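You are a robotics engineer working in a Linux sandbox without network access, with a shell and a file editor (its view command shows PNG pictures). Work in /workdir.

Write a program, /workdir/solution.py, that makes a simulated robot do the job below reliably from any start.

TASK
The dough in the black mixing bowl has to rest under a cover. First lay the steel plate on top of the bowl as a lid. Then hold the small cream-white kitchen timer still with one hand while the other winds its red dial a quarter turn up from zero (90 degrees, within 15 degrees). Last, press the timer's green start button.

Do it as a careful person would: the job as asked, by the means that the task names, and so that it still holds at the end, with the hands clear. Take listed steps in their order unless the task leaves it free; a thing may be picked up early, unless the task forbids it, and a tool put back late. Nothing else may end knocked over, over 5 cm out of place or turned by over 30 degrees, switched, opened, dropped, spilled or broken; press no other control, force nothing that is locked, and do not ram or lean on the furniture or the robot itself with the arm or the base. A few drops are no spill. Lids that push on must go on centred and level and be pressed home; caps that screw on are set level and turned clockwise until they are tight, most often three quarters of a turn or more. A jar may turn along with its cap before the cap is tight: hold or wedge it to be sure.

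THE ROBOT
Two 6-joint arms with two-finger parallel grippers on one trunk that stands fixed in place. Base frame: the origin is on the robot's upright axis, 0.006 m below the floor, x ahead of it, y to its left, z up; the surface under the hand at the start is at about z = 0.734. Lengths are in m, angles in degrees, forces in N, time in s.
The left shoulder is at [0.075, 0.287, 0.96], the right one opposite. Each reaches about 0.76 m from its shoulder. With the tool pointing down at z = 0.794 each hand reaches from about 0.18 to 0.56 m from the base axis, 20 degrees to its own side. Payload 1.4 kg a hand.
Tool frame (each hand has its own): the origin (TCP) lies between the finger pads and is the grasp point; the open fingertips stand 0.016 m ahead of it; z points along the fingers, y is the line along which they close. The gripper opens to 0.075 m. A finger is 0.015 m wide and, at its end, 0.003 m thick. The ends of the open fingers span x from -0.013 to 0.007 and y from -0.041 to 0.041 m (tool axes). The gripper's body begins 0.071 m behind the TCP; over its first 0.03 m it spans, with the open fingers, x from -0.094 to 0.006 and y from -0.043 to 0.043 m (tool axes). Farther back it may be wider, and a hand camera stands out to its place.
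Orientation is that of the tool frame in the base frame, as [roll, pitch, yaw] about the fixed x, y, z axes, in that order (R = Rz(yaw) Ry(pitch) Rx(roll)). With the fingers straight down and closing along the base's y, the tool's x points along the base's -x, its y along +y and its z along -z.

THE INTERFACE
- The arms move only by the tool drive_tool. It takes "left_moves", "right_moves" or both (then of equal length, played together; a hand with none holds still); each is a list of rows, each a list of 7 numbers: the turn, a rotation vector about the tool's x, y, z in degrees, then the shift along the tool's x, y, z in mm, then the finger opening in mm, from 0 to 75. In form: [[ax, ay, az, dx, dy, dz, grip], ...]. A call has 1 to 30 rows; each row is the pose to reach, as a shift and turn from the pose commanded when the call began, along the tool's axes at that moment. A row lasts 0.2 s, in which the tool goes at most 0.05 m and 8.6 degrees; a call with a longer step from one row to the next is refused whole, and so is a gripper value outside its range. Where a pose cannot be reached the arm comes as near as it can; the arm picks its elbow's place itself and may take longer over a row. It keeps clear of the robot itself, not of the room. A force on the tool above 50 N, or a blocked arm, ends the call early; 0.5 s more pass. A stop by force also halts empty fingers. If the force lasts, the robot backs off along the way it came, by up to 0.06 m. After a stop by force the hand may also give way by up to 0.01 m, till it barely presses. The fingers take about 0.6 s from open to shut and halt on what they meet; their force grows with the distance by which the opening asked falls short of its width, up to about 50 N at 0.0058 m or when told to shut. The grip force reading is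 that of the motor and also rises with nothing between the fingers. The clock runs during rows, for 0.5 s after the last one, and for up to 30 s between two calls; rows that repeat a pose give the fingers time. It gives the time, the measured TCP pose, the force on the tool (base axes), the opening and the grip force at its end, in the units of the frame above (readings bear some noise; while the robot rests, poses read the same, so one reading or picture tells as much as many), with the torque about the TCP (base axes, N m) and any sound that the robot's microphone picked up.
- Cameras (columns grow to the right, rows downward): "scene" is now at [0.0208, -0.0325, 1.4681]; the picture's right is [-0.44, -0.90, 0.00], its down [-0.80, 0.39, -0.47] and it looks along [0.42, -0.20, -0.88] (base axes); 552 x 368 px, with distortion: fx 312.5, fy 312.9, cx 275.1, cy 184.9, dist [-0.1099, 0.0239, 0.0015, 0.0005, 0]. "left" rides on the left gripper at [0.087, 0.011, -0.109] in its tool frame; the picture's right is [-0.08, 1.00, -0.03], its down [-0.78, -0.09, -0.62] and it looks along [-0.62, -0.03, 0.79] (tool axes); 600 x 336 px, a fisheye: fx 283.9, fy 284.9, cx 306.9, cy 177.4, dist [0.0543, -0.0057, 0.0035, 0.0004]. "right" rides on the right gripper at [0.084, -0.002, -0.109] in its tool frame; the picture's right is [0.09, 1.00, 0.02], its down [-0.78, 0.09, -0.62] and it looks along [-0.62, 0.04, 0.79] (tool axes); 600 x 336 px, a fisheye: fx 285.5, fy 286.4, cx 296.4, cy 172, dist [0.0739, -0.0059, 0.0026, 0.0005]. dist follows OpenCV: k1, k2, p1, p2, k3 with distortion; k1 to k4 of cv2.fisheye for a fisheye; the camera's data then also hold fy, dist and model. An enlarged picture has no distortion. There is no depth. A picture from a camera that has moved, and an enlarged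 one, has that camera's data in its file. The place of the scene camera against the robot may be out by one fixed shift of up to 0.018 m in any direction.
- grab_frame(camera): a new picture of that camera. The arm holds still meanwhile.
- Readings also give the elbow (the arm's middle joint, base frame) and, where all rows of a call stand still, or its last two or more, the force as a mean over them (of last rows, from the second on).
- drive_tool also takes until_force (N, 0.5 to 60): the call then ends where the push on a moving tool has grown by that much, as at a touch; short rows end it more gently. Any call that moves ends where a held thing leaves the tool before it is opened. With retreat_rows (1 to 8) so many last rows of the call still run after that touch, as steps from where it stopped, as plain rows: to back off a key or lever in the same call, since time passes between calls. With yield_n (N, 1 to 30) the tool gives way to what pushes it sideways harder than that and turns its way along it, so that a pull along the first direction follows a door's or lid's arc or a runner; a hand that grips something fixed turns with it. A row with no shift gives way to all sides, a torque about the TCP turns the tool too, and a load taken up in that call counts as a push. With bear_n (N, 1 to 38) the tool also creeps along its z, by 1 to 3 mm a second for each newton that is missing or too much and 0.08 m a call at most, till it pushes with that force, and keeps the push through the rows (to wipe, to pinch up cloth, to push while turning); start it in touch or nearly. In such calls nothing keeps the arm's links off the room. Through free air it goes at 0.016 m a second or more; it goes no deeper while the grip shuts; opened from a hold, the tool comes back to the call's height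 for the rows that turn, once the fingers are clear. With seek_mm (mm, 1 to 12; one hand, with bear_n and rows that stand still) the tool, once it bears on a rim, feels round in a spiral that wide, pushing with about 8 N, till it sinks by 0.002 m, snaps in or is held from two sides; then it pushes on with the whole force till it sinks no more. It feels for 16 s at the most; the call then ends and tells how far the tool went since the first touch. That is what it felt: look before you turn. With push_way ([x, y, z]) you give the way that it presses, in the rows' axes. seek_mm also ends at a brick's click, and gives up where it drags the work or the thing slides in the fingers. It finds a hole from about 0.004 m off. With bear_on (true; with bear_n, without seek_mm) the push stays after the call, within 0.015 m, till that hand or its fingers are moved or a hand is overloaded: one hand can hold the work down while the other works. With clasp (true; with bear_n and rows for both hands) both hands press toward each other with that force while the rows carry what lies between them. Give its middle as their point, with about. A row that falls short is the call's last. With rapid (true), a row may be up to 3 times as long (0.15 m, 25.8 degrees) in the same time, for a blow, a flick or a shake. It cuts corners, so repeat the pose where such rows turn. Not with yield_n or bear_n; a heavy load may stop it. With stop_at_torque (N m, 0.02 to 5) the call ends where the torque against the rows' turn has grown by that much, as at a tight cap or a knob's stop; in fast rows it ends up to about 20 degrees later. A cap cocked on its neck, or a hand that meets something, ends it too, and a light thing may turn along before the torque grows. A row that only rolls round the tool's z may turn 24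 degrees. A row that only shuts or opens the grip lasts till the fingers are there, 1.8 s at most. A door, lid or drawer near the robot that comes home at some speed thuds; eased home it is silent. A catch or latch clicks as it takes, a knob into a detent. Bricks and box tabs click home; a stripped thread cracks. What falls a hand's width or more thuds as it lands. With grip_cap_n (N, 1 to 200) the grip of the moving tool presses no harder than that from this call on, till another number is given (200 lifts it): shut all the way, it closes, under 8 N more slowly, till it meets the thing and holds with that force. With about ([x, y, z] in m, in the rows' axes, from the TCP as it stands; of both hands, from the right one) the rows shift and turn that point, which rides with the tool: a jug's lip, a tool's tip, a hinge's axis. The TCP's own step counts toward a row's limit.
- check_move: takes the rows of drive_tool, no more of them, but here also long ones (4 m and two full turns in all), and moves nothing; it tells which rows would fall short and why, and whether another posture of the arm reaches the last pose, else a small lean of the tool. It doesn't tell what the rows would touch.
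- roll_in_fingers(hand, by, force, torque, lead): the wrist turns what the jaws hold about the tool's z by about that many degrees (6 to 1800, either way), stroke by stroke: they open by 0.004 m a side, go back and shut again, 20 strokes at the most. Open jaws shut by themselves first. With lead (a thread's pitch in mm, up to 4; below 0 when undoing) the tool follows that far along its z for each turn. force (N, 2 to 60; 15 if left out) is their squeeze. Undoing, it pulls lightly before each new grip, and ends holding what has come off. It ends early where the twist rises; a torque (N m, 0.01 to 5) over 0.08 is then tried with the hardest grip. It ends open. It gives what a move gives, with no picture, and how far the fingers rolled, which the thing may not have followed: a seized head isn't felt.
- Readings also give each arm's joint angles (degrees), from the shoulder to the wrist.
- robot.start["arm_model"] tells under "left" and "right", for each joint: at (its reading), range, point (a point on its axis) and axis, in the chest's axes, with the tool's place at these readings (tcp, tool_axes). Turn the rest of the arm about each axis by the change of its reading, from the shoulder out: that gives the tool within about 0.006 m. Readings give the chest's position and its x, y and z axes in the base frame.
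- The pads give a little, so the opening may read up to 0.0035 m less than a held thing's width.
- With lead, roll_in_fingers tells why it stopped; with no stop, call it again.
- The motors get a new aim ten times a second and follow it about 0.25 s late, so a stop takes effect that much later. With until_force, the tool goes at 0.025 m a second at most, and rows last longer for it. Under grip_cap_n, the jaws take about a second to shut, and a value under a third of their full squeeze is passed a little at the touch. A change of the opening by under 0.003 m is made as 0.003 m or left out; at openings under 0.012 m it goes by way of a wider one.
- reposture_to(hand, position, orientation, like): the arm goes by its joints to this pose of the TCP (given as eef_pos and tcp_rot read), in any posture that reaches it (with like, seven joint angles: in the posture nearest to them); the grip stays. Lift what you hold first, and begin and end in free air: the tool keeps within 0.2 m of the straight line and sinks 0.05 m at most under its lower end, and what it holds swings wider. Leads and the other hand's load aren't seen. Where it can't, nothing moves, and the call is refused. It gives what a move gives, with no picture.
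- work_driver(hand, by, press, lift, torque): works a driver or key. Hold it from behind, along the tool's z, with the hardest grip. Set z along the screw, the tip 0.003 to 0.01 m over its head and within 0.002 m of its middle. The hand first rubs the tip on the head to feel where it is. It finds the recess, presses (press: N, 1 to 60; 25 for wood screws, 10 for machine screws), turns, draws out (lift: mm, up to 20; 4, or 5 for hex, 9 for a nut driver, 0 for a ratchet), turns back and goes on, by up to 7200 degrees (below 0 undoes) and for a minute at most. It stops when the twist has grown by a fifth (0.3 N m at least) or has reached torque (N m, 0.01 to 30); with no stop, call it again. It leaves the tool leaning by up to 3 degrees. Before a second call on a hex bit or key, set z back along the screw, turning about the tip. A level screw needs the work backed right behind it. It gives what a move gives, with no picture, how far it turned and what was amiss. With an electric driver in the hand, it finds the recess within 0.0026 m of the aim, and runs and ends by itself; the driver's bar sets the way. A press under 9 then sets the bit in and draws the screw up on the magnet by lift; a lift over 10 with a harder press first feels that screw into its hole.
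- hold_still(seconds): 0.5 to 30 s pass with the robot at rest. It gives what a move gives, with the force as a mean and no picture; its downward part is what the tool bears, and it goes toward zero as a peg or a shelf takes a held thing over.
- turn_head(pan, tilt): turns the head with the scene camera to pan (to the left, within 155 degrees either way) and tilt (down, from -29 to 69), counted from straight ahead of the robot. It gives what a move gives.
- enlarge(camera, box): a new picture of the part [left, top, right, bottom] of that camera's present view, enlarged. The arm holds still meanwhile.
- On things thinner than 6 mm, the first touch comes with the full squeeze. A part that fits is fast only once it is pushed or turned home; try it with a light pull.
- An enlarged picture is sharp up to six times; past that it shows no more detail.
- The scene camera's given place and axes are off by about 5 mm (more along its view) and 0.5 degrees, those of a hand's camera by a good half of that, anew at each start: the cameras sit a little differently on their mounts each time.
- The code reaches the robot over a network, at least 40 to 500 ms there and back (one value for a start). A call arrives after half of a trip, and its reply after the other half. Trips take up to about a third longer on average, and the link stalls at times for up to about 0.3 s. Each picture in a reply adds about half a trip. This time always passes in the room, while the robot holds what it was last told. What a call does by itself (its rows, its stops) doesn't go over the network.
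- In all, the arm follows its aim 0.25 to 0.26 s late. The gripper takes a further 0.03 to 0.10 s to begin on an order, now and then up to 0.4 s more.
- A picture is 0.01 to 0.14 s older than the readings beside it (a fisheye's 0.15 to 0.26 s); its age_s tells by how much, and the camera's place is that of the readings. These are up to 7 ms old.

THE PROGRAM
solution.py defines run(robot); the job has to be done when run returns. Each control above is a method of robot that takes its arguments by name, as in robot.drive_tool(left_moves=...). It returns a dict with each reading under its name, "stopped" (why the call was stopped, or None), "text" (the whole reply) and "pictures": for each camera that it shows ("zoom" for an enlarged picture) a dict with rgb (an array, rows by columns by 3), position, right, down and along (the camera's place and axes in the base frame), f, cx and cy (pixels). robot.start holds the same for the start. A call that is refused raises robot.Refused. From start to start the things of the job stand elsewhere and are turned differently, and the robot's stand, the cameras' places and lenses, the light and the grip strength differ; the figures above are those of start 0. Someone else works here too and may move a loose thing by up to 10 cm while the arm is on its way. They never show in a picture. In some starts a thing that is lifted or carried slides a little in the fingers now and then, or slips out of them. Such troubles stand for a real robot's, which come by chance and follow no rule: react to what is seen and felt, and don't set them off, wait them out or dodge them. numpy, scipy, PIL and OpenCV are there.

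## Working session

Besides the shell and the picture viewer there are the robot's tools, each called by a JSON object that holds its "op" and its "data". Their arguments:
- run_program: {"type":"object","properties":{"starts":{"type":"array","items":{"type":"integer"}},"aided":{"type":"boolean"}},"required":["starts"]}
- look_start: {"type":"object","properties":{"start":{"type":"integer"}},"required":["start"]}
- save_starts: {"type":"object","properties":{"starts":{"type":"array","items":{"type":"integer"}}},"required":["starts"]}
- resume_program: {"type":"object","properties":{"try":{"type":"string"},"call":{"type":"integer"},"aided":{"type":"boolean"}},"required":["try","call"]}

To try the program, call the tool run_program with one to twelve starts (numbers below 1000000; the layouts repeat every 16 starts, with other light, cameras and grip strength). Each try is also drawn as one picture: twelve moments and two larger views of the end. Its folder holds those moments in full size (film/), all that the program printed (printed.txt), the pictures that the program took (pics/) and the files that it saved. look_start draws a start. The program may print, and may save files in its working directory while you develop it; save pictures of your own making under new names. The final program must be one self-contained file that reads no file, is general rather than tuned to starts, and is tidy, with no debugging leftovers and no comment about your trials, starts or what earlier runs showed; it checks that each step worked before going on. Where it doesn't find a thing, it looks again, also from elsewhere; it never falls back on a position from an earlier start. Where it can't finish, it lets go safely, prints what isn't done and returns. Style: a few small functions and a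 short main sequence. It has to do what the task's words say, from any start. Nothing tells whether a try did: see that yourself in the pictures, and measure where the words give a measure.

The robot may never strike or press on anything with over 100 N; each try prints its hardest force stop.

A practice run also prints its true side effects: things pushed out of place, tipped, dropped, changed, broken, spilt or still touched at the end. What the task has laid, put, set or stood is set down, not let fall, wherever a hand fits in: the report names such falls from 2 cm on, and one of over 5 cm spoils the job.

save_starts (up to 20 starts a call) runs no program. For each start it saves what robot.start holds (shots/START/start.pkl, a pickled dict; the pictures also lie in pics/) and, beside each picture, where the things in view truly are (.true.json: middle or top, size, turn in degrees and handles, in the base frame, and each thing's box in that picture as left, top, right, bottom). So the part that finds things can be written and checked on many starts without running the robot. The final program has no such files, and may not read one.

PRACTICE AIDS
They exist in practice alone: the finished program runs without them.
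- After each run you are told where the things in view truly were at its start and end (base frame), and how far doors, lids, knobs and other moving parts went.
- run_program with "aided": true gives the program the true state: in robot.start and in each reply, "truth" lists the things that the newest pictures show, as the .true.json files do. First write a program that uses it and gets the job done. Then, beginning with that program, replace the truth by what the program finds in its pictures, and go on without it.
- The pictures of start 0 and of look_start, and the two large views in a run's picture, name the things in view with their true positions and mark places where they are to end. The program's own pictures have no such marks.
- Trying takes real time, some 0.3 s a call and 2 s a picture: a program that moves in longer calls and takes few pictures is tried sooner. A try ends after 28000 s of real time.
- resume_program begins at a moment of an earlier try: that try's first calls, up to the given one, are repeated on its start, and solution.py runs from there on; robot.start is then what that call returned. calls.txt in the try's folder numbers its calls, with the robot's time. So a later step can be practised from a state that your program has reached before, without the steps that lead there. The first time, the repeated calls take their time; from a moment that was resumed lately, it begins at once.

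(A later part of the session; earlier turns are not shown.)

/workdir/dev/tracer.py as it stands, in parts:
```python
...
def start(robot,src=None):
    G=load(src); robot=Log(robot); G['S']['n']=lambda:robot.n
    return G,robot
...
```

View /tmp/m.png

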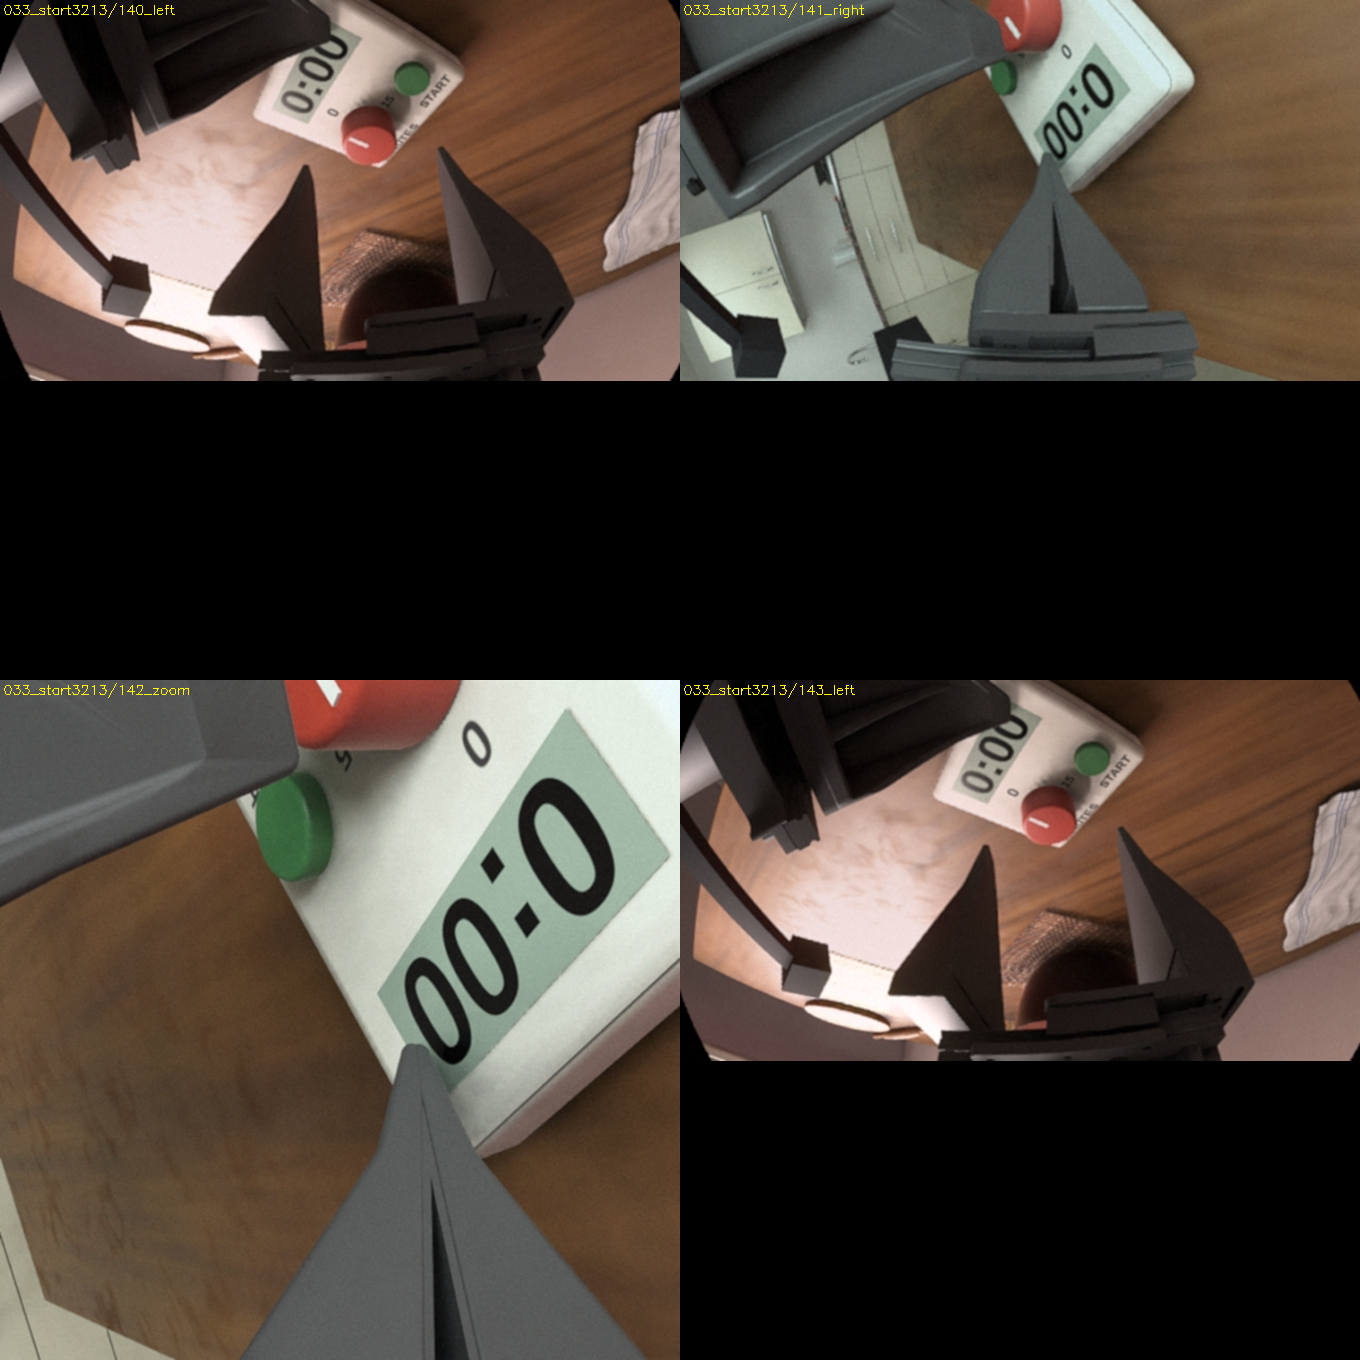

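```bash
cd /workdir && ls && cat dev/edit.py && cat dev/parts/3_robot.py dev/parts/6_timer.py dev/parts/7_main.py
```

```text
dev
mont.py
pics
runs
shots
solution.py
start0
tr.sh
def sub(f,a,b):
    import glob
    f=glob.glob('/workdir/dev/parts/%d_*.py'%f)[0]
    s=open(f).read(); assert s.count(a)==1,(f,a,s.count(a)); open(f,'w').write(s.replace(a,b))
def swap(f,name,new):
    """replace a whole def (top level or method)"""
    import glob,ast
    f=glob.glob('/workdir/dev/parts/%d_*.py'%f)[0]; s=open(f).read(); L=s.split('\n')
    n=[x for x in ast.walk(ast.parse(s)) if isinstance(x,ast.FunctionDef) and x.name==name]; assert len(n)==1,(name,len(n))
    L[n[0].lineno-1:n[0].end_lineno]=new.strip('\n').split('\n'); open(f,'w').write('\n'.join(L))
# ---------------------------------------------------------------- hand and head

CAMERA_KEYS = "right", "down", "along", "position"
CREEP = .003
OVERLOOK = shift([.06, 0, -.1])


def camera_pose(picture):
    return np.vstack([np.transpose([picture[k] for k in CAMERA_KEYS]), [0, 0, 0, 1]])


class Hand:
    """One arm. Its readings are off by a twist about the wrist and an offset, learned from sightings."""

    def __init__(self, robot, side):
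        self.robot, self.side = robot, side
        self.twist, self.offset = np.eye(4), np.zeros(3)
        self.pressing, self.way_out, self.parked, self.clicks = np.eye(4), None, False, 0
        self.note(robot.start)
        self.opening = np.clip(self.width, 0, .075)
        picture = robot.start["pictures"][side]
        fingers, score, _ = fit_outline(picture, finger_outline(self.width), self.reading, .008, .012)
        self.given_mount = inv(self.reading) @ camera_pose(picture)
        self.mount = inv(fingers) @ camera_pose(picture) if score > .45 else self.given_mount

    def note(self, reply):
        roll, pitch, yaw = reply[self.side + "_tcp_rot"]
        self.reading = shift(reply[self.side + "_eef_pos"]) @ turn(Z, yaw) @ turn(Y, pitch) @ turn(X, roll)
        self.force = np.array(reply[self.side + "_wrist_force"])
        self.width = reply[self.side + "_gripper_width"]
        self.clicks += "click" in (reply.get("heard") or "")
        if reply.get("stopped"):
            raise Miss(f"the {self.side} arm stopped: {reply['stopped']}")

    @property
    def pose(self):
        return shift(self.offset) @ about(origin(self.reading @ shift(WRIST)), self.twist) @ self.reading

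    def as_read(self, pose):
        return shift(-self.offset) @ about(origin(pose @ shift(WRIST)), self.twist.T) @ pose

    def balls(self):
        _, points, axes, _ = joints(self.side, self.pose)
        hand = np.c_[carry(self.pose, HAND_BALLS[:, :3]), HAND_BALLS[:, 3]]
        return np.vstack([hand, [*points[3], .05], [*points[4] - .06 * axes[4], .04]])

    def learn(self, pose):
        """Take it that the hand is at this pose of the world."""
        self.twist = attitude(pose) @ attitude(self.reading).T
        self.offset = origin(pose @ shift(WRIST)) - origin(self.reading @ shift(WRIST))

    def locate(self, pose, name):
        """Learn from the sight of a thing, unless that puts the hand so far off that the thing must have moved."""
        jumped = self.offset.any() and norm(origin(pose) - origin(self.pose)) > .03
        self.learn(pose)
        if jumped or norm(self.offset) > .06 or norm(rotvec(self.twist)) > 15:
            raise Miss(f"the {name} has been moved")

    def picture(self):
        picture = self.robot.grab_frame(camera=self.side)["pictures"][self.side]
        self.reading = camera_pose(picture) @ inv(self.given_mount)
        return {**picture, **dict(zip(CAMERA_KEYS, (self.pose @ self.mount)[:3].T))}

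    def drive(self, steps, opening=None):
        """Send the aim through steps in the tool's frame while the fingers go to the opening."""
        openings = np.linspace(self.opening, self.opening if opening is None else opening, len(steps) + 1)[1:]
        self.opening = openings[-1]
        rows = np.array([[*rotvec(step), *1000 * origin(step), 1000 * gap] for step, gap in zip(steps, openings)])
        self.note(self.robot.drive_tool(**{self.side + "_moves": rows.tolist()}))

    def nudge(self, step, opening=None, rows=1):
        rows = int(min(30, np.ceil(max(rows, norm(rotvec(step)) / 5, norm(origin(step)) / .025))))
        self.drive(partly(step, np.arange(1, rows + 1) / rows), opening)

    def fingers(self, opening, rows=3):
        self.nudge(np.eye(4), opening, rows)

    def move(self, target, opening=None):
        self.nudge(inv(self.reading) @ self.as_read(target), opening)

    def reach(self, target, opening=None, tolerance=.003, tries=3):
        """Move, then make up for what the soft joints leave undone."""
        for _ in range(tries):
            self.move(target, opening)
            if near(self.pose, target, tolerance):
                break

    def home_in(self, target, sight, opening, tolerance, way_out=Z):
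        """Go to target() and look with sight(self), over again until the camera finds the hand there."""
        self.way_out = way_out @ target()[:3, :3]
        for attempt in range(5):
            self.reach(target(), opening)
            sight(self)
            if near(self.pose, target(), tolerance + .001 * attempt):
                return
        raise Miss(f"the {self.side} hand does not come to its place")

    def righted(self, target, slack):
        """The present pose, brought to within the slack of the target."""
        aside, askew = origin(target) - origin(self.pose), rotvec(inv(self.pose) @ target)
        return shift(excess(aside, slack)) @ self.pose @ turn(excess(askew, 500 * slack))

    def creep(self, through, way):
        """One small step along the way, keeping to the line through a pose."""
        abreast = shift(way * dot(origin(self.pose) - origin(through), way)) @ through
        self.move(shift(CREEP * way) @ self.righted(abreast, .0015))

    def touch(self, target, way, beyond=.025):
        """Creep toward and past the target until the hand stays behind its aim and is pushed back."""
        self.move(shift(-.01 * way) @ target)
        start, force = origin(self.pose), self.force
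        for sent in np.arange(CREEP, .025 + beyond, CREEP):
            self.creep(target, way)
            lag = sent - dot(origin(self.pose) - start, way)
            if lag > (.007 if self.force[2] > 2 else .02) or dot(force - self.force, way) > 14:
                return
        raise Miss(f"the {self.side} hand met nothing where it should have touched")

    def draw_back(self, way, length):
        """Leave a touch without dragging the thing along."""
        start = self.pose
        for _ in range(10):
            if dot(origin(self.pose) - origin(start), way) < .006:
                self.creep(start, way)
        self.move(shift(length * way) @ start)

    def press(self, force):
        """From a touch, aim so far on that the soft joints push the tips straight down with this much more force."""
        _, points, axes, _ = joints(self.side, self.reading)
        levers = np.cross(axes, origin(self.reading @ shift(TIP)) - points)
        gives = np.degrees(levers @ (-force * Z) / JOINT_STIFFNESS)
        turns = [about(centre, turn(axis, give)) for centre, axis, give in zip(points, axes, gives)]
        step = np.linalg.multi_dot([inv(self.reading), *turns, self.reading])
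        self.pressing = self.pressing @ step
        self.nudge(step, rows=6)

    def let_go(self, briskly=False):
        """Ease off what the hand presses or holds and leave it the way the hand came."""
        if self.way_out is None:
            return
        way, ease = self.pose[:3, :3] @ self.way_out, inv(self.pressing)
        self.way_out, self.pressing = None, np.eye(4)
        if origin(ease).any():
            self.nudge(ease, rows=4)
        elif self.width > self.opening + .001:
            self.fingers(min(.075, self.width + .015), 6)
        if briskly:
            self.move(shift(.06 * way) @ self.pose)
        else:
            self.draw_back(way, .06)

    def swing(self, reading):
        angles = Rotation.from_matrix(reading[:3, :3]).as_euler("xyz", degrees=True).tolist()
        self.note(self.robot.reposture_to(hand=self.side, position=origin(reading).tolist(), orientation=angles))

    def come_over(self, target, height):
        """Leave the parking place for a pose at this height from which the camera sees the target."""
        over = target @ OVERLOOK
        pull = np.linspace(-.1, .2, 16)
        inward = unit((ARM_BASE[self.side] - origin(over)) * (1 - Z))
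        over = shift(np.outer(pull, inward) + Z * (height - origin(over)[2])) @ over
        self.parked = False
        self.swing(over[np.argmin(strain(self.side, over) + 3 * abs(pull))])

    def park(self):
        """Draw back from the work and go aside, out of the scene camera's way."""
        if self.parked:
            return
        self.let_go()
        self.twist, self.offset = np.eye(4), np.zeros(3)
        rise = ARM_BASE[self.side][2] + .02 - origin(self.reading)[2]
        if rise > 0:
            pull = np.linspace(-.05, .2, 11)
            inward = unit((ARM_BASE[self.side] - origin(self.reading)) * (1 - Z))
            raised = shift(np.outer(pull, inward) + Z * rise) @ self.reading
            self.move(raised[np.argmin(strain(self.side, raised) + 3 * abs(pull))])
        out = OUTWARD[self.side]
        self.swing(shift(ARM_BASE[self.side] + [0, .22 * out, .06]) @ tool(90 * out))
        self.parked = True


class Scene:
    """Where the things are. The head has no depth, so their scale is a guess until a hand has gauged it."""

    def __init__(self, robot):
        self.robot = robot
        self.table, self.failed_poses, self.timer_carried = ARM_BASE["left"][2] - .22, [], False
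        self.view = self.plate = self.bowl = self.black = self.timer = self.relief = self.wound = self.home = None

    @property
    def eye(self):
        return np.array(self.view["position"])

    def seat(self):
        """The middle of the plate's rim when it lies on the bowl."""
        return origin(self.bowl.pose) + Z * PLATE_HEIGHT * self.plate.size

    def rescale(self, factor):
        self.table = self.eye[2] + (self.table - self.eye[2]) * factor
        self.plate, self.bowl, self.timer = (scaled(t, self.eye, factor) for t in (self.plate, self.bowl, self.timer))

    def standing(self, thing, height, floor=None):
        """The thing slid along the line of sight until it stands on the floor; height is in units of its size."""
        floor = self.table if floor is None else floor
        return scaled(thing, self.eye, (self.eye[2] - floor) / (self.eye - point(thing, -height * Z))[2])

    def close_up(self, centre, radius):
        middle, half = project(self.view, centre), self.view["f"] * radius / norm(centre - self.eye)
        corners = np.clip([middle - half, middle + half], 0, self.view["rgb"].shape[1::-1])
        return self.robot.enlarge(camera="scene", box=corners.astype(int).ravel().tolist())["pictures"]["zoom"]

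    def fit_plate(self, guess, across, along, tip, hand=None):
        """In a hand: leave out what that hides, and the bowl's rim, which looks like the plate's."""
        picture = self.close_up(origin(guess.pose), 1.15 * guess.size + across)
        outline = plate_outline(guess, self.eye, hand.balls() if hand else NO_BALLS)
        decoy = carry(self.bowl.pose, BOWL_NEAR_RIM * self.bowl.size) if hand else None
        pose, score, _ = fit_outline(picture, outline, guess.pose, across, along, tip, decoy=decoy)
        if score < (.33 if hand else .45):
            raise Miss("the plate is not to be seen")
        return Thing(pose, guess.size)

    def find_plate(self, spot):
        if self.plate is None:
            self.plate = self.standing(self.fit_plate(spot, .025, .14, 0), PLATE_HEIGHT)
        else:
            self.plate = scaled(self.fit_plate(spot, .025, .14, 25), self.eye, self.plate.size / spot.size)

    def find_bowl(self, spot):
        size = max(spot.size, .1)  # The round that was spotted may be the dough's.
        picture = self.close_up(origin(spot.pose), 1.6 * size)
        pose, score, _ = fit_outline(picture, BOWL_OUTLINE * size, spot.pose, .05, .25, tries=5)
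        if score < .65:
            raise Miss("the bowl is not to be seen")
        self.bowl = self.standing(Thing(pose, size), BOWL_HEIGHT)
        self.black = np.median(colours(picture, self.bowl_wall()).max(-1))

    def bowl_wall(self):
        return carry(self.bowl.pose, BOWL_WALL * self.bowl.size)

    def bowl_in_place(self):
        """Whether the part of the bowl's near wall that shows under the plate is still where it was."""
        rays, seat = self.bowl_wall() - self.eye, self.seat() - self.eye
        shows = norm(rays * seat[2] / rays[:, 2:] - seat, axis=1) > self.plate.size + .015
        light = colours(self.close_up(origin(self.bowl.pose), 1.5 * self.bowl.size), self.bowl_wall()).max(-1)
        return np.sum(light[shows] > 1.5 * self.black + 20) <= .2 * shows.sum()

    def find_timer(self, spot):
        picture = self.close_up(point(spot, CASE), .95 * spot.size)
        pose, score, self.relief = fit_outline(picture, TIMER_OUTLINE * spot.size, spot.pose, .015, .12, 0, 15, .25)
        if score < .5:
            raise Miss("the timer is not to be seen")
        self.timer = self.standing(Thing(pose, spot.size), TIMER_HEIGHT * self.relief)
        self.wound = dial_angle(picture, self.timer, self.relief)

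    def sight_plate(self, hand):
        """Place the hand by its view of the plate; the scale is that at which both cameras agree on its height."""
        picture, plate = hand.picture(), self.plate
        camera, ranges = picture["position"], (.035, .025, 4) if hand.offset.any() else (.11, .1, 9)
        seen, score, _ = fit_outline(picture, plate_outline(plate, camera), plate.pose, *ranges, tries=5)
        if score < .33:
            raise Miss("the plate is not where it was")
        factor = (self.eye - camera)[2] / (self.eye - origin(plate.pose @ inv(seen) @ shift(camera)))[2]
        by_head, by_hand = scaled(plate, self.eye, factor), scaled(Thing(seen, plate.size), camera, factor)
        hand.locate(by_head.pose @ inv(by_hand.pose) @ hand.pose, "plate")
        self.rescale(factor)

    def sight_timer(self, hand):
        """Place the hand by its view of the timer, and read the dial."""
        picture, timer = hand.picture(), self.timer
        camera, button = picture["position"], point(timer, BUTTON)
        outline, depth = timer_outline(timer, self.relief, camera), .15 * norm(button - camera)
        fits = [fit_outline(picture, outline, timer.pose, .012 if hand.offset.any() else .04, depth, 10, 15)]
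        if spot := spot_timer(picture, button, .16):
            by_button = shift(point(spot, BUTTON) - button) @ timer.pose
            fits.append(fit_outline(picture, outline, by_button, .01, depth, 10, 15))
        seen, score, _ = max(fits, key=lambda fit: fit[1])
        if score < .25:
            raise Miss("the timer is not where it was")
        self.wound = dial_angle(picture, Thing(seen, timer.size), self.relief)
        hand.locate(timer.pose @ inv(seen) @ hand.pose, "timer")

    def look(self, pan=None, down=55):
        if pan is not None:
            self.robot.turn_head(pan=float(pan), tilt=float(down))
        self.view = self.robot.grab_frame(camera="scene")["pictures"]["scene"]

    def survey(self, *names):
        """Find the named things, turning the head further and further as long as one is missing."""
        finders = {"plate": self.find_plate, "bowl": self.find_bowl, "timer": self.find_timer}
        for pan in None, 0, 35, -35, 70, -70:
            self.look(pan)
            spots = dict(zip(("plate", "bowl"), spot_rounds(self.view, self.table + .04)))
            spots["timer"] = spot_timer(self.view, view_centre(self.view, self.table + .04), .55)
            trouble = Miss(f"the {' and '.join(n for n in names if spots[n] is None)} is not to be seen")
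            if all(spots[name] for name in names):
                if self.timer is None:
                    sight = np.mean([origin(spots[name].pose) for name in names], 0) - self.eye
                    self.look(bearing(sight), np.degrees(np.arcsin(-unit(sight)[2])))
                try:
                    return [finders[name](spots[name]) for name in names]
                except Miss as miss:
                    trouble = miss
        raise trouble


# ---------------------------------------------------------------- the timer

def approach_timer(scene, hand, pose):
    hand.come_over(scene.timer.pose @ pose, scene.table + .19)
    hand.fingers(.075)
    scene.sight_timer(hand)


def hover(scene, hand, pose):
    hand.home_in(lambda: scene.timer.pose @ hovering(pose), scene.sight_timer, .06, .005)


def set_tips_on(hand, target):
    hand.fingers(0, 4)
    hand.reach(shift(.018 * Z) @ target)
    hand.touch(target, -Z)
    if norm(origin(hand.pose) - origin(target)) > .014:
        raise Miss("the fingertips missed their spot on the timer")


def hold_timer(scene, hand, hold):
    """Pin the timer to the table: its case is wider than the fingers open."""
    hover(scene, hand, hold @ shift(-.015 * Z))
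    set_tips_on(hand, scene.timer.pose @ hold)
    hand.press(8)
    hand.press(8)


def grip_dial(scene, hand, grip):
    """Feel for the timer's face and take the dial just above it: tips that rub on it turn the case along."""
    target, width = scene.timer.pose @ grip, 2 * DIAL_RADIUS * scene.timer.size
    hand.reach(shift(.02 * Z) @ target, width + .013)
    hand.touch(target, -Z)
    height = origin(hand.pose)[2]
    if height > origin(target)[2] + .01:
        raise Miss("a finger has come down on the dial")
    hand.move(shift(.009 * Z) @ hand.pose)
    hand.reach(at_height(target, height + .005), tolerance=.0015, tries=7)
    hand.fingers(width - .014, 4)
    hand.fingers(width - .014)
    if abs(hand.width - width + .003) > .007:
        raise Miss("the fingers did not close on the dial")


def turn_dial(scene, hand, angle):
    """Turn in short steps, each of which brings the hand back toward the dial's axis."""
    target, steps = hand.pose, int(abs(angle) / 8) + 1
    centre = origin(target @ shift(origin(inv(target) @ scene.timer.pose) * (1 - Y)))
    step = about(centre, turn(Z, -angle / steps))
    hand.move(shift(-.005 * Z) @ target)
    for _ in range(steps):
        hand.move(step @ hand.righted(target, .003))
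        target = step @ target


def carry_timer(scene, hands, goal):
    """Carry the timer by its dial, just clear of the table."""
    places = scene.timer.pose @ partly(inv(scene.timer.pose) @ goal, np.linspace(0, 1, 6))
    side, pose = plan_upright(scene, np.zeros(3), places)
    hand, grip = hands[side], pose @ shift(.003 * X)
    approach_timer(scene, hand, grip)
    hover(scene, hand, grip)
    grip_dial(scene, hand, grip)
    scene.timer_carried = True
    grip = inv(scene.timer.pose) @ hand.pose
    hand.draw_back(Z, .017)
    for place in places[1:]:
        hand.reach(shift(.017 * Z) @ place @ grip)
    hand.touch(goal @ grip, -Z)


def wind_timer(scene, winder, holder, grip, stroke, hold):
    """One hand holds the timer while the other turns the dial, stroke by stroke, reading it in between."""
    approach_timer(scene, holder, hold)
    hold_timer(scene, holder, hold)
    pinned = holder.pose
    approach_timer(scene, winder, grip)
    for _ in range(6):
        holder.note(scene.robot.hold_still(seconds=.5))
        if not near(holder.pose, pinned, .012):
            raise Miss("the timer has slid from under the hand that holds it")
        hover(scene, winder, grip)
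        if abs(scene.wound - QUARTER_TURN) < 7:
            break
        grip_dial(scene, winder, grip)
        turn_dial(scene, winder, np.clip(QUARTER_TURN - scene.wound, -20, stroke + 8))
        winder.fingers(winder.width + .014, 4)
        winder.draw_back(Z, .04)


def set_timer(scene, hands):
    """Wind the timer; one that only one hand reaches is fetched first and put back afterwards."""
    cost, winder, holder, *poses = plan_timer(scene, scene.timer)
    if abs(scene.wound - QUARTER_TURN) < 10:
        carry_timer(scene, hands, scene.home)
    elif cost > 1.8:
        carry_timer(scene, hands, plan_fetching(scene))
    else:
        wind_timer(scene, hands[winder], hands[holder], *poses)


def timer_set(scene):
    """Whether the dial stands at a quarter turn, and the timer as it stood before the robot carried or turned it."""
    scene.survey("timer")
    pose = scene.timer.pose
    if not scene.timer_carried:
        scene.home = shift(origin(pose)) @ attitude(pose if scene.home is None else scene.home)
    return abs(scene.wound - QUARTER_TURN) < 10 and near(pose, scene.home, .035)


def press_start(scene, hands):
    """Press the button with the shut fingers, harder and harder until it clicks."""
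    side, pose = plan_upright(scene, BUTTON, [scene.timer.pose])
    hand = hands[side]
    approach_timer(scene, hand, pose)
    hover(scene, hand, pose)
    hand.clicks = 0
    set_tips_on(hand, scene.timer.pose @ pose)
    for _ in range(6):
        if not hand.clicks:
            hand.press(4)
    hand.let_go(briskly=True)  # Tips that linger may work the button again, which stops the timer.


def timer_running(scene):
    """Whether the digits of the display change."""
    scene.survey("timer")
    digits = carry(scene.timer.pose, (DISPLAY + level_grid(0, 1, .025) * [.32, .11, 0]) * scene.timer.size)
    looks = []
    for _ in range(2):
        scene.robot.hold_still(seconds=1.5)
        look = blur(colours(scene.close_up(point(scene.timer, CASE), scene.timer.size), digits).mean(-1), 1)
        looks.append(look / np.percentile(look, 80))
    return np.mean(abs(looks[0] - looks[1]) > .25) > .01


# ---------------------------------------------------------------- the job

def clear_off(hands):
    """Park the hands, last the one that presses on something; one whose way is barred goes after the other."""
    for hand in sorted(hands.values(), key=lambda h: norm(origin(h.pressing))):
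        with suppress(Miss, hand.robot.Refused):
            hand.park()
    for hand in hands.values():
        hand.park()


def achieve(scene, hands, step, done):
    """Do the step until, with the hands clear, it is seen to be done."""
    for tries_left in range(8, -1, -1):
        try:
            clear_off(hands)
            if done(scene):
                return True
            if tries_left:
                step(scene, hands)
        except (Miss, scene.robot.Refused) as trouble:
            print(trouble)
            scene.failed_poses += [hand.pose for hand in hands.values() if not hand.parked]
    return False


def run(robot):
    scene, hands = Scene(robot), {side: Hand(robot, side) for side in ARM_BASE}
    steps = [("covering the bowl", cover_bowl, bowl_covered),
             ("winding the timer", set_timer, timer_set),
             ("starting the timer", press_start, timer_running)]
    while steps and achieve(scene, hands, *steps[0][1:]):
        steps.pop(0)
    print("Not done: " + ", ".join(name for name, _, _ in steps) if steps else "Done.")
```

```bash
cd /workdir && cat dev/parts/4_plans.py; ls -d */*032* 2>/dev/null | head -20
```

```text
# ---------------------------------------------------------------- choosing grips

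def shunned(scene, poses):
    """A cost for holding the tool as it was held when something went wrong."""
    return sum(.2 * np.exp(-((poses - failed)[..., :3, :3]**2).sum((-1, -2)) / .4) for failed in scene.failed_poses)


def effort(scene, side, poses):
    """What speaks against tool poses at the timer."""
    covered_bowl = scene.seat(), scene.plate.size + .01
    return strain(side, poses) + crowding(poses, scene.table, [covered_bowl]) + shunned(scene, poses)


def rim_grip(plate, side, skew):
    """The tool astride the plate's wall with its tips just over the table, in the plate's frame."""
    tip = np.array([-.91, 0, -.12]) * plate.size - OUTWARD[side] * (.006 + .0003 * skew) * Y
    return shift(tip) @ tool(0, PLATE_WALL, -90 * OUTWARD[side], skew) @ shift(.008 * X - TIP)


def plan_laying(scene, hand, grip):
    """The plate's pose on the bowl that is easy for the arm and leaves it in view; it slopes only for more reach."""
    azimuth, slope = choices(np.arange(-180, 180, 4), np.arange(9))
    poses = shift(scene.seat()) @ turn(Z, azimuth) @ about(-X * scene.bowl.size, turn(Y, -slope))
    aside = norm(np.cross(origin(poses @ grip @ shift(WRIST)) - scene.eye, unit(scene.seat() - scene.eye)), axis=-1)
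    cost = strain(hand.side, hand.as_read(poses @ grip)) + .17 * slope + 3 * np.maximum(0, .17 - aside)
    return cost.min(), poses[cost.argmin()]


def plan_taking(scene, hand):
    """Cost, tool pose and grip (in the frame of the plate as it is held) of the best way to take the plate."""
    plate, timer, plans = scene.plate, scene.timer, []
    obstacles = [(point(timer, CASE + .25 * Z), .75 * timer.size), (origin(scene.bowl.pose), scene.bowl.size)]
    for skew in range(0, 37, 6):
        grip = rim_grip(plate, hand.side, skew)
        poses = plate.pose @ turn(Z, np.arange(0, 360, 3)) @ grip
        cost = strain(hand.side, poses) + strain(hand.side, at_height(poses, scene.seat()[2] + .045))
        cost += .5 * crowding(poses, scene.table, obstacles) + shunned(scene, poses)
        plans.append((cost.min() + plan_laying(scene, hand, grip)[0] + .002 * skew, poses[cost.argmin()], grip))
    return min(plans, key=lambda plan: plan[0])


def dial_grip(azimuth, lean):
    """The tool astride the dial with its tips on the timer's face, in the timer's frame."""
    return tool(azimuth, lean) @ shift(.003 * X - TIP)


def hovering(pose):
    """Above a tool pose at the timer, high enough for the hand's camera to look onto its face."""
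    camera = origin(pose @ shift(CAMERA))
    return shift(max(.04, .65 * norm(camera[:2]) - camera[2]) * Z) @ pose @ shift(.012 * X)


def plan_timer(scene, timer):
    """Cost, winding arm, holding arm, the grip at the start of a stroke, the stroke's length and the hold."""
    plans = []
    for winder, holder in (("left", "right"), ("right", "left")):
        along, azimuth, lean, roll = choices([-.1, .18, .46], range(0, 360, 15), [35, 45, 55, 63], range(-90, 91, 45))
        holds = shift((np.outer(along, X) + .55 * Y) * timer.size) @ tool(azimuth, lean, roll) @ shift(-TIP)
        holding = effort(scene, holder, timer.pose @ holds) + .003 * lean
        keep = holding.argsort()[:400]
        holds, holding = holds[keep], holding[keep]
        holder_balls = carry(holds, HAND_BALLS[:, :3]).reshape(-1, 3)
        azimuth, lean, stroke = choices(np.arange(0, 360, 10), [10, 20, 30, 40], [90, 45])
        grips = dial_grip(azimuth[:, None] - np.outer(stroke, np.linspace(0, 1, 4)), lean[:, None])
        winding = effort(scene, winder, timer.pose @ grips).max(1)
        winding += .0004 * (lean - 15)**2 + .2 * (stroke < 90) + .3 * grips[:, 0, 0, 1]**8
        radii = HAND_BALLS[:, 3] + .02 * (HAND_BALLS[:, 2] > -.07)
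        for i in winding.argsort()[:30]:
            visited = np.array([*grips[i], hovering(grips[i, 0]), shift(.06 * Z) @ grips[i, 0] @ OVERLOOK])
            apart = distance.cdist(holder_balls, carry(visited, HAND_BALLS[:, :3]).reshape(-1, 3))
            gap = ((apart - np.tile(radii, len(visited))).min(1).reshape(len(holds), -1) - HAND_BALLS[:, 3]).min(1)
            cost = winding[i] + holding + np.exp(-gap / .012)
            k = cost.argmin()
            plans.append((cost[k], winder, holder, grips[i, 0], stroke[i], holds[k]))
    return min(plans, key=lambda plan: plan[0])


def plan_upright(scene, spot, places):
    """The arm and the tool pose, in the timer's frame, with the tips on a spot of the timer at each of its places."""
    azimuth, lean = choices(np.arange(0, 360, 10), [10, 20, 30, 40])
    poses = shift(spot * scene.timer.size) @ tool(azimuth, lean) @ shift(-TIP)
    cost = .01 * lean + .3 * poses[:, 0, 1]**8
    costs = {side: cost + effort(scene, side, np.array(places)[:, None] @ poses).max(0) for side in ARM_BASE}
    side = min(costs, key=lambda s: costs[s].min())
    return side, poses[costs[side].argmin()]


def plan_fetching(scene):
    """A pose for the timer, a short way off over bare table, in which both hands can work on it."""
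    start, size, half, step = point(scene.timer, CASE - TIMER_HEIGHT * Z), scene.timer.size, .6, .005
    bare = bare_table(scene.view, scene.timer, level_grid(start, half, step))
    ways = level_grid(0, half, 3 * step).reshape(-1, 3)
    cells = (np.linspace(0, ways, 40, axis=1)[..., 1::-1] + half) / step
    room = lookup(ndimage.distance_transform_edt(bare, step), cells)
    farthest = np.max([norm(start + ways - base, axis=1) for base in ARM_BASE.values()], axis=0)
    cost = norm(ways, axis=1) + 5 * np.maximum(0, farthest - .7) + 10 * np.maximum(0, size - room[:, -1])
    way = ways[np.where(room.min(1) > .5 * size, cost, np.inf).argmin()]
    poses = {yaw: shift(way) @ about(start, turn(Z, yaw)) @ scene.timer.pose for yaw in range(-120, 121, 20)}
    return poses[min(poses, key=lambda yaw: plan_timer(scene, Thing(poses[yaw], size))[0] + .002 * abs(yaw))]


dev/final_032.py
runs/032_start3200
runs/032_start3201
runs/032_start3202
runs/032_start3203
runs/032_start3204
runs/032_start3205
runs/032_start3206
runs/032_start3207
runs/032_start3209
runs/032_start3213
runs/032_start3214
runs/032_start3215
```

```bash
cd /workdir && sed -n 85,125p runs/032_start3213/calls.txt | cut -c1-220; cat dev/parts/1_geometry.py; cat > solution.py <<'E'
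def run(robot):
    print(robot.start["text"])
    print({k:v for k,v in robot.start.items() if k not in ("pictures","text","arm_model")})
E
```

```text
85 112.2 s drive_tool
86 114.8 s reposture_to
87 115.1 s grab_frame
88 116.1 s enlarge
89 119.5 s reposture_to
90 121.2 s drive_tool
91 121.5 s grab_frame
92 125.2 s drive_tool
93 125.5 s grab_frame
94 128.3 s drive_tool
95 129.4 s drive_tool
96 129.7 s grab_frame
97 133.4 s drive_tool
98 134.6 s drive_tool
99 135.7 s drive_tool
100 136.8 s drive_tool
101 137.9 s drive_tool
102 138.9 s drive_tool
103 140.0 s drive_tool
104 141.0 s drive_tool
105 142.1 s drive_tool
106 143.2 s drive_tool
107 145.5 s reposture_to
108 147.6 s drive_tool
109 147.9 s grab_frame
110 150.4 s hold_still
111 153.1 s drive_tool
112 154.1 s drive_tool
113 154.5 s grab_frame
114 157.0 s drive_tool
115 157.3 s grab_frame
116 159.6 s drive_tool
117 160.6 s drive_tool
118 161.7 s drive_tool
119 162.7 s drive_tool
120 163.8 s drive_tool
121 164.8 s drive_tool
122 165.8 s drive_tool
123 166.8 s drive_tool
124 167.9 s drive_tool
125 169.0 s drive_tool
"""Lay the steel plate on the mixing bowl, wind the timer a quarter turn and start it.

Poses are 4x4 matrices, lengths metres, angles degrees. The world is the room as the scene
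camera sees it; each hand learns from its own camera how its readings differ from that.
"""
from collections import namedtuple
from contextlib import suppress

import cv2
import numpy as np
from numpy.linalg import inv, norm
from scipy import ndimage, optimize, signal
from scipy.spatial import distance
from scipy.spatial.transform import Rotation

X, Y, Z = np.eye(3)
QUARTER_TURN = 90

# Plate and bowl: middle and radius of the rim. Timer: foot of the dial and width of the case,
# with x toward the button and y toward the display and the dial's zero mark.
Thing = namedtuple("Thing", "pose size")


class Miss(Exception):
    """A step did not come out as it should; the hands clear off and it is tried anew."""


# ---------------------------------------------------------------- geometry

def unit(v):
    return v / norm(v, axis=-1, keepdims=True)


def dot(a, b):
    return (a * b).sum(-1)


def excess(v, slack):
    return v * (1 - slack / max(norm(v), slack))


def bearing(v):
    return np.degrees(np.arctan2(v[..., 1], v[..., 0]))


def shift(v):
    pose = np.zeros(np.shape(v)[:-1] + (4, 4)) + np.eye(4)
    pose[..., :3, 3] = v
    return pose


def turn(axis, angle=1.0):
    v = np.multiply.outer(angle, axis)
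    pose = shift(0 * v)
    pose[..., :3, :3] = Rotation.from_rotvec(v.reshape(-1, 3), degrees=True).as_matrix().reshape(v.shape + (3,))
    return pose


def origin(pose):
    return pose[..., :3, 3]


def attitude(pose):
    return shift(-origin(pose)) @ pose


def rotvec(pose):
    return Rotation.from_matrix(pose[:3, :3]).as_rotvec(degrees=True)


def carry(pose, points):
    return points @ np.swapaxes(pose[..., :3, :3], -1, -2) + origin(pose)[..., None, :]


def point(thing, local):
    return origin(thing.pose @ shift(np.multiply(local, thing.size)))


def about(centre, rotation):
    return shift(centre) @ rotation @ shift(-centre)


def at_height(pose, height):
    return shift(Z * (height - origin(pose))) @ pose


def partly(step, parts):
    return shift(np.outer(parts, origin(step))) @ turn(rotvec(step), parts)


def near(pose, target, tolerance):
    step = inv(pose) @ target
    return norm(origin(step)) < tolerance and norm(rotvec(step)) < 500 * tolerance


def tilt(pose):
    return np.degrees(np.arccos(min(pose[2, 2], 1)))


def choices(*ranges):
    return [a.ravel() for a in np.meshgrid(*ranges, indexing="ij")]


# ---------------------------------------------------------------- the arms

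ARM_BASE = {"left": np.array([.06, .3, .96]), "right": np.array([.06, -.3, .96])}
OUTWARD = {"left": 1, "right": -1}
UPPER_ARM, FOREARM = .264, .2523
JOINT_RANGE = np.array([[-78, -88, 2, -88, -88, -118], [140, 118, 175, 88, 88, 118]])
JOINT_STIFFNESS = np.array([80, 80, 80, 10, 10, 10])
WRIST = np.array([-.044, 0, -.1661])
TIP = np.array([.004, 0, .016])
CAMERA = np.array([.087, 0, -.112])
HAND_BALLS = np.array([  # x, y, z, radius in the tool frame
    [0, 0, .002, .008], [-.008, 0, -.02, .014], [-.02, 0, -.055, .026],
    [-.02, .02, -.092, .028], [-.02, -.02, -.092, .028], [-.07, .02, -.092, .028], [-.07, -.02, -.092, .028],
    [-.044, 0, -.13, .035], [-.044, 0, -.18, .045], [-.044, 0, -.24, .045],
    [.035, 0, -.135, .02], [*CAMERA, .025]])


def tool(azimuth, lean=0, roll=0, skew=0):
    """Fingers pointing down, then leaning toward the azimuth; skew tips them within the pads' plane."""
    return turn(Z, azimuth) @ turn(Y, 180 - np.asarray(lean)) @ turn(Z, roll) @ turn(Y, skew)


def joints(side, pose):
    """Joint angles, points on the joints' axes, these axes, and the reach to spare at tool poses."""
    wrist, x, z = origin(pose @ shift(WRIST)), pose[..., :3, 0], pose[..., :3, 2]
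    out = unit((wrist - ARM_BASE[side]) * (1 - Z))
    normal = np.cross(Z, out)
    link = unit(z - normal * dot(z, normal)[..., None])
    shoulder, knuckle = ARM_BASE[side] + .02 * out, wrist - .0741 * link
    span = knuckle - shoulder
    bend = np.arccos(np.clip((dot(span, span) - UPPER_ARM**2 - FOREARM**2) / (2 * UPPER_ARM * FOREARM), -1, 1))
    q2 = np.arctan2(dot(span, out), span[..., 2]) - np.angle(UPPER_ARM + FOREARM * np.exp(1j * bend))
    q3 = bend + np.radians(13.75)
    q4 = np.arctan2(dot(link, out), link[..., 2]) % (2 * np.pi) - q2 - q3
    across = np.cross(normal, link)
    q6 = np.arctan2(dot(np.cross(across, x), z), dot(across, x))
    angles = np.stack([np.radians(bearing(out)) * OUTWARD[side], q2, q3, q4, np.arcsin(dot(z, normal)), q6], -1)
    elbow = shoulder + UPPER_ARM * (out * np.sin(q2)[..., None] + Z * np.cos(q2)[..., None])
    return (np.degrees(angles), [ARM_BASE[side], shoulder, elbow, knuckle, wrist, wrist],
            [Z, normal, normal, normal, across, z], UPPER_ARM + FOREARM - norm(span, axis=-1))


def strain(side, pose):
    """Near 0 for an easy pose, 1 at the end of a joint's range or of the arm's reach."""
    angles, _, _, spare = joints(side, pose)
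    slack = np.minimum(angles - JOINT_RANGE[0], JOINT_RANGE[1] - angles)
    return np.exp(-slack / 10).sum(-1) + np.exp(-spare / .018)


def crowding(pose, table, obstacles):
    """Near 0 where the hand's body is well clear, 1 where it meets the table or an obstacle (top, radius)."""
    balls = carry(pose, HAND_BALLS[2:, :3])
    gap = balls[..., 2] - table
    for top, radius in obstacles:
        gap = np.minimum(gap, np.maximum(norm((balls - top)[..., :2], axis=-1) - radius, balls[..., 2] - top[2]))
    return np.exp(-(gap - HAND_BALLS[2:, 3]).min(-1) / .012)
```

{"op": "resume_program", "data": {"try": "032_start3213", "call": 106}}

```text
start 3213: the program ran to its end; ended at 149 s after 0 calls; force stops 0; side effects: none; picture: runs/034_start3213/film.png
truly, at the start (base frame, m): steel plate middle [0.4, -0.172, 0.734], turned 136.0 degrees; mixing bowl middle [0.667, 0.028, 0.771], turned -85.0 degrees; kitchen timer middle [0.356, 0.177, 0.734], turned 113.0 degrees; timer dial middle [0.377, 0.17, 0.753], turned to 0.0 degrees (shut 0.0, open 180.0); timer start button middle [0.363, 0.206, 0.748], slid to -0.0 (shut 0.0, open 0.002); onion dough middle [0.664, 0.036, 0.755]
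truly, at the end (base frame, m): steel plate middle [0.668, 0.029, 0.825], turned 178.0 degrees; mixing bowl middle [0.666, 0.028, 0.771], turned -85.0 degrees; kitchen timer middle [0.388, 0.121, 0.734], turned 119.0 degrees; timer dial middle [0.411, 0.116, 0.753], turned to 0.0 degrees (shut 0.0, open 180.0); timer start button middle [0.393, 0.151, 0.748], slid to -0.0 (shut 0.0, open 0.002); bamboo mat strip middle [0.66, 0.11, 0.724], turned to 0.0 degrees (shut -100.0, open 100.0); bamboo mat strip middle [0.662, 0.112, 0.727], turned to -0.2 degrees (shut -10.0, open 270.0); onion dough middle [0.664, 0.036, 0.755]; bamboo mat strip middle [0.682, 0.076, 0.724], turned to -0.0 degrees (shut -100.0, open 100.0); bamboo mat strip middle [0.685, 0.078, 0.726], turned to 0.2 degrees (shut -100.0, open 100.0); bamboo mat strip middle [0.706, 0.045, 0.726], turned to 0.0 degrees (shut -100.0, open 100.0); bamboo mat middle [0.706, 0.041, 0.724], turned -85.0 degrees; bamboo mat strip middle [0.728, 0.013, 0.727], turned to 0.0 degrees (shut -100.0, open 100.0); bamboo mat strip middle [0.75, -0.021, 0.727], turned to -0.0 degrees (shut -100.0, open 100.0); bamboo mat strip middle [0.752, -0.029, 0.724], turned to -0.0 degrees (shut -100.0, open 100.0)
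truly, parts that move: timer dial turns from 0 (shut) to 180 (open) degrees: 0 at the start, 0 to 0 on the way, 0 at the end; timer start button slides from 0 (shut) to 2 (open) mm: -0 at the start, -0 to -0 on the way, -0 at the end; bamboo mat strip turns from -100 (shut) to 100 (open) degrees: 0 at the start, 0 to 0 on the way, 0 at the end; bamboo mat strip turns from -10 (shut) to 270 (open) degrees: -0.2 at the start, -0.2 to -0.2 on the way, -0.2 at the end; bamboo mat strip turns from -100 (shut) to 100 (open) degrees: -0 at the start, -0.1 to -0 on the way, -0 at the end; bamboo mat strip turns from -100 (shut) to 100 (open) degrees: 0.1 at the start, 0.1 to 0.3 on the way, 0.2 at the end; bamboo mat strip turns from -100 (shut) to 100 (open) degrees: 0 at the start, 0 to 0.1 on the way, 0 at the end; bamboo mat strip turns from -10 (shut) to 270 (open) degrees: -0.1 at the start, -0.1 to -0.1 on the way, -0.1 at the end
time_s: 148.8
left_eef_pos: [0.0612, 0.5228, 1.0191]
left_tcp_rot: [180.0, 0.1, -90.1]
left_wrist_force: [1.3, 3.5, 1.8]
left_ft_torque: [0.03, 0.05, 0.05]
left_gripper_width: 0.0176
left_grasp_force: 0.0
left_joint angles: [-89.8, -0.7, 0.0, 96.3, 84.3, 90.0, 0.2]
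left_elbow: [0.0599, 0.317, 1.2239]
right_eef_pos: [0.3349, 0.1249, 0.7667]
right_tcp_rot: [-122.2, 0.8, -32.7]
right_wrist_force: [-0.3, -2.4, 2.4]
right_ft_torque: [-0.06, 0.02, 0.06]
right_gripper_width: 0.0
right_grasp_force: 39.5
right_joint angles: [63.7, 49.2, 0.0, 124.8, -51.7, 95.0, -85.9]
right_elbow: [0.1569, -0.103, 1.1329]
right hand out of reach, approached as far as the arm can: row 1 (row 1: the arm would meet the robot's body; short by 0.014 m and 2.0 degrees)
right joints allow a turn about the tool's z of: [210.0, 0.0]
chest position: [0.0, -0.0001, 0.9601]
chest axes: [[1.0, 0.0, 0.0], [0.0, 1.0, 0.0], [0.0, 0.0, 1.0]]
head pan, tilt: [0.2, 55.6]
{'stopped': None, 'time_s': 148.8, 'left_eef_pos': [0.0612, 0.5228, 1.0191], 'left_tcp_rot': [180.0, 0.1, -90.1], 'left_wrist_force': [1.3, 3.5, 1.8], 'left_ft_torque': [0.03, 0.05, 0.05], 'left_gripper_width': 0.0176, 'left_grasp_force': 0.0, 'left_joint angles': [-89.8, -0.7, 0.0, 96.3, 84.3, 90.0, 0.2], 'left_elbow': [0.0599, 0.317, 1.2239], 'right_eef_pos': [0.3349, 0.1249, 0.7667], 'right_tcp_rot': [-122.2, 0.8, -32.7], 'right_wrist_force': [-0.3, -2.4, 2.4], 'right_ft_torque': [-0.06, 0.02, 0.06], 'right_gripper_width': 0.0, 'right_grasp_force': 39.5, 'right_joint angles': [63.7, 49.2, 0.0, 124.8, -51.7, 95.0, -85.9], 'right_elbow': [0.1569, -0.103, 1.1329], 'right hand out of reach, approached as far as the arm can': "row 1 (row 1: the arm would meet the robot's body; short by 0.014 m and 2.0 degrees)", "right joints allow a turn about the tool's z of": [210.0, 0.0], 'chest position': [0.0, -0.0001, 0.9601], 'chest axes': [[1.0, 0.0, 0.0], [0.0, 1.0, 0.0], [0.0, 0.0, 1.0]], 'head pan, tilt': [0.2, 55.6]}
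```

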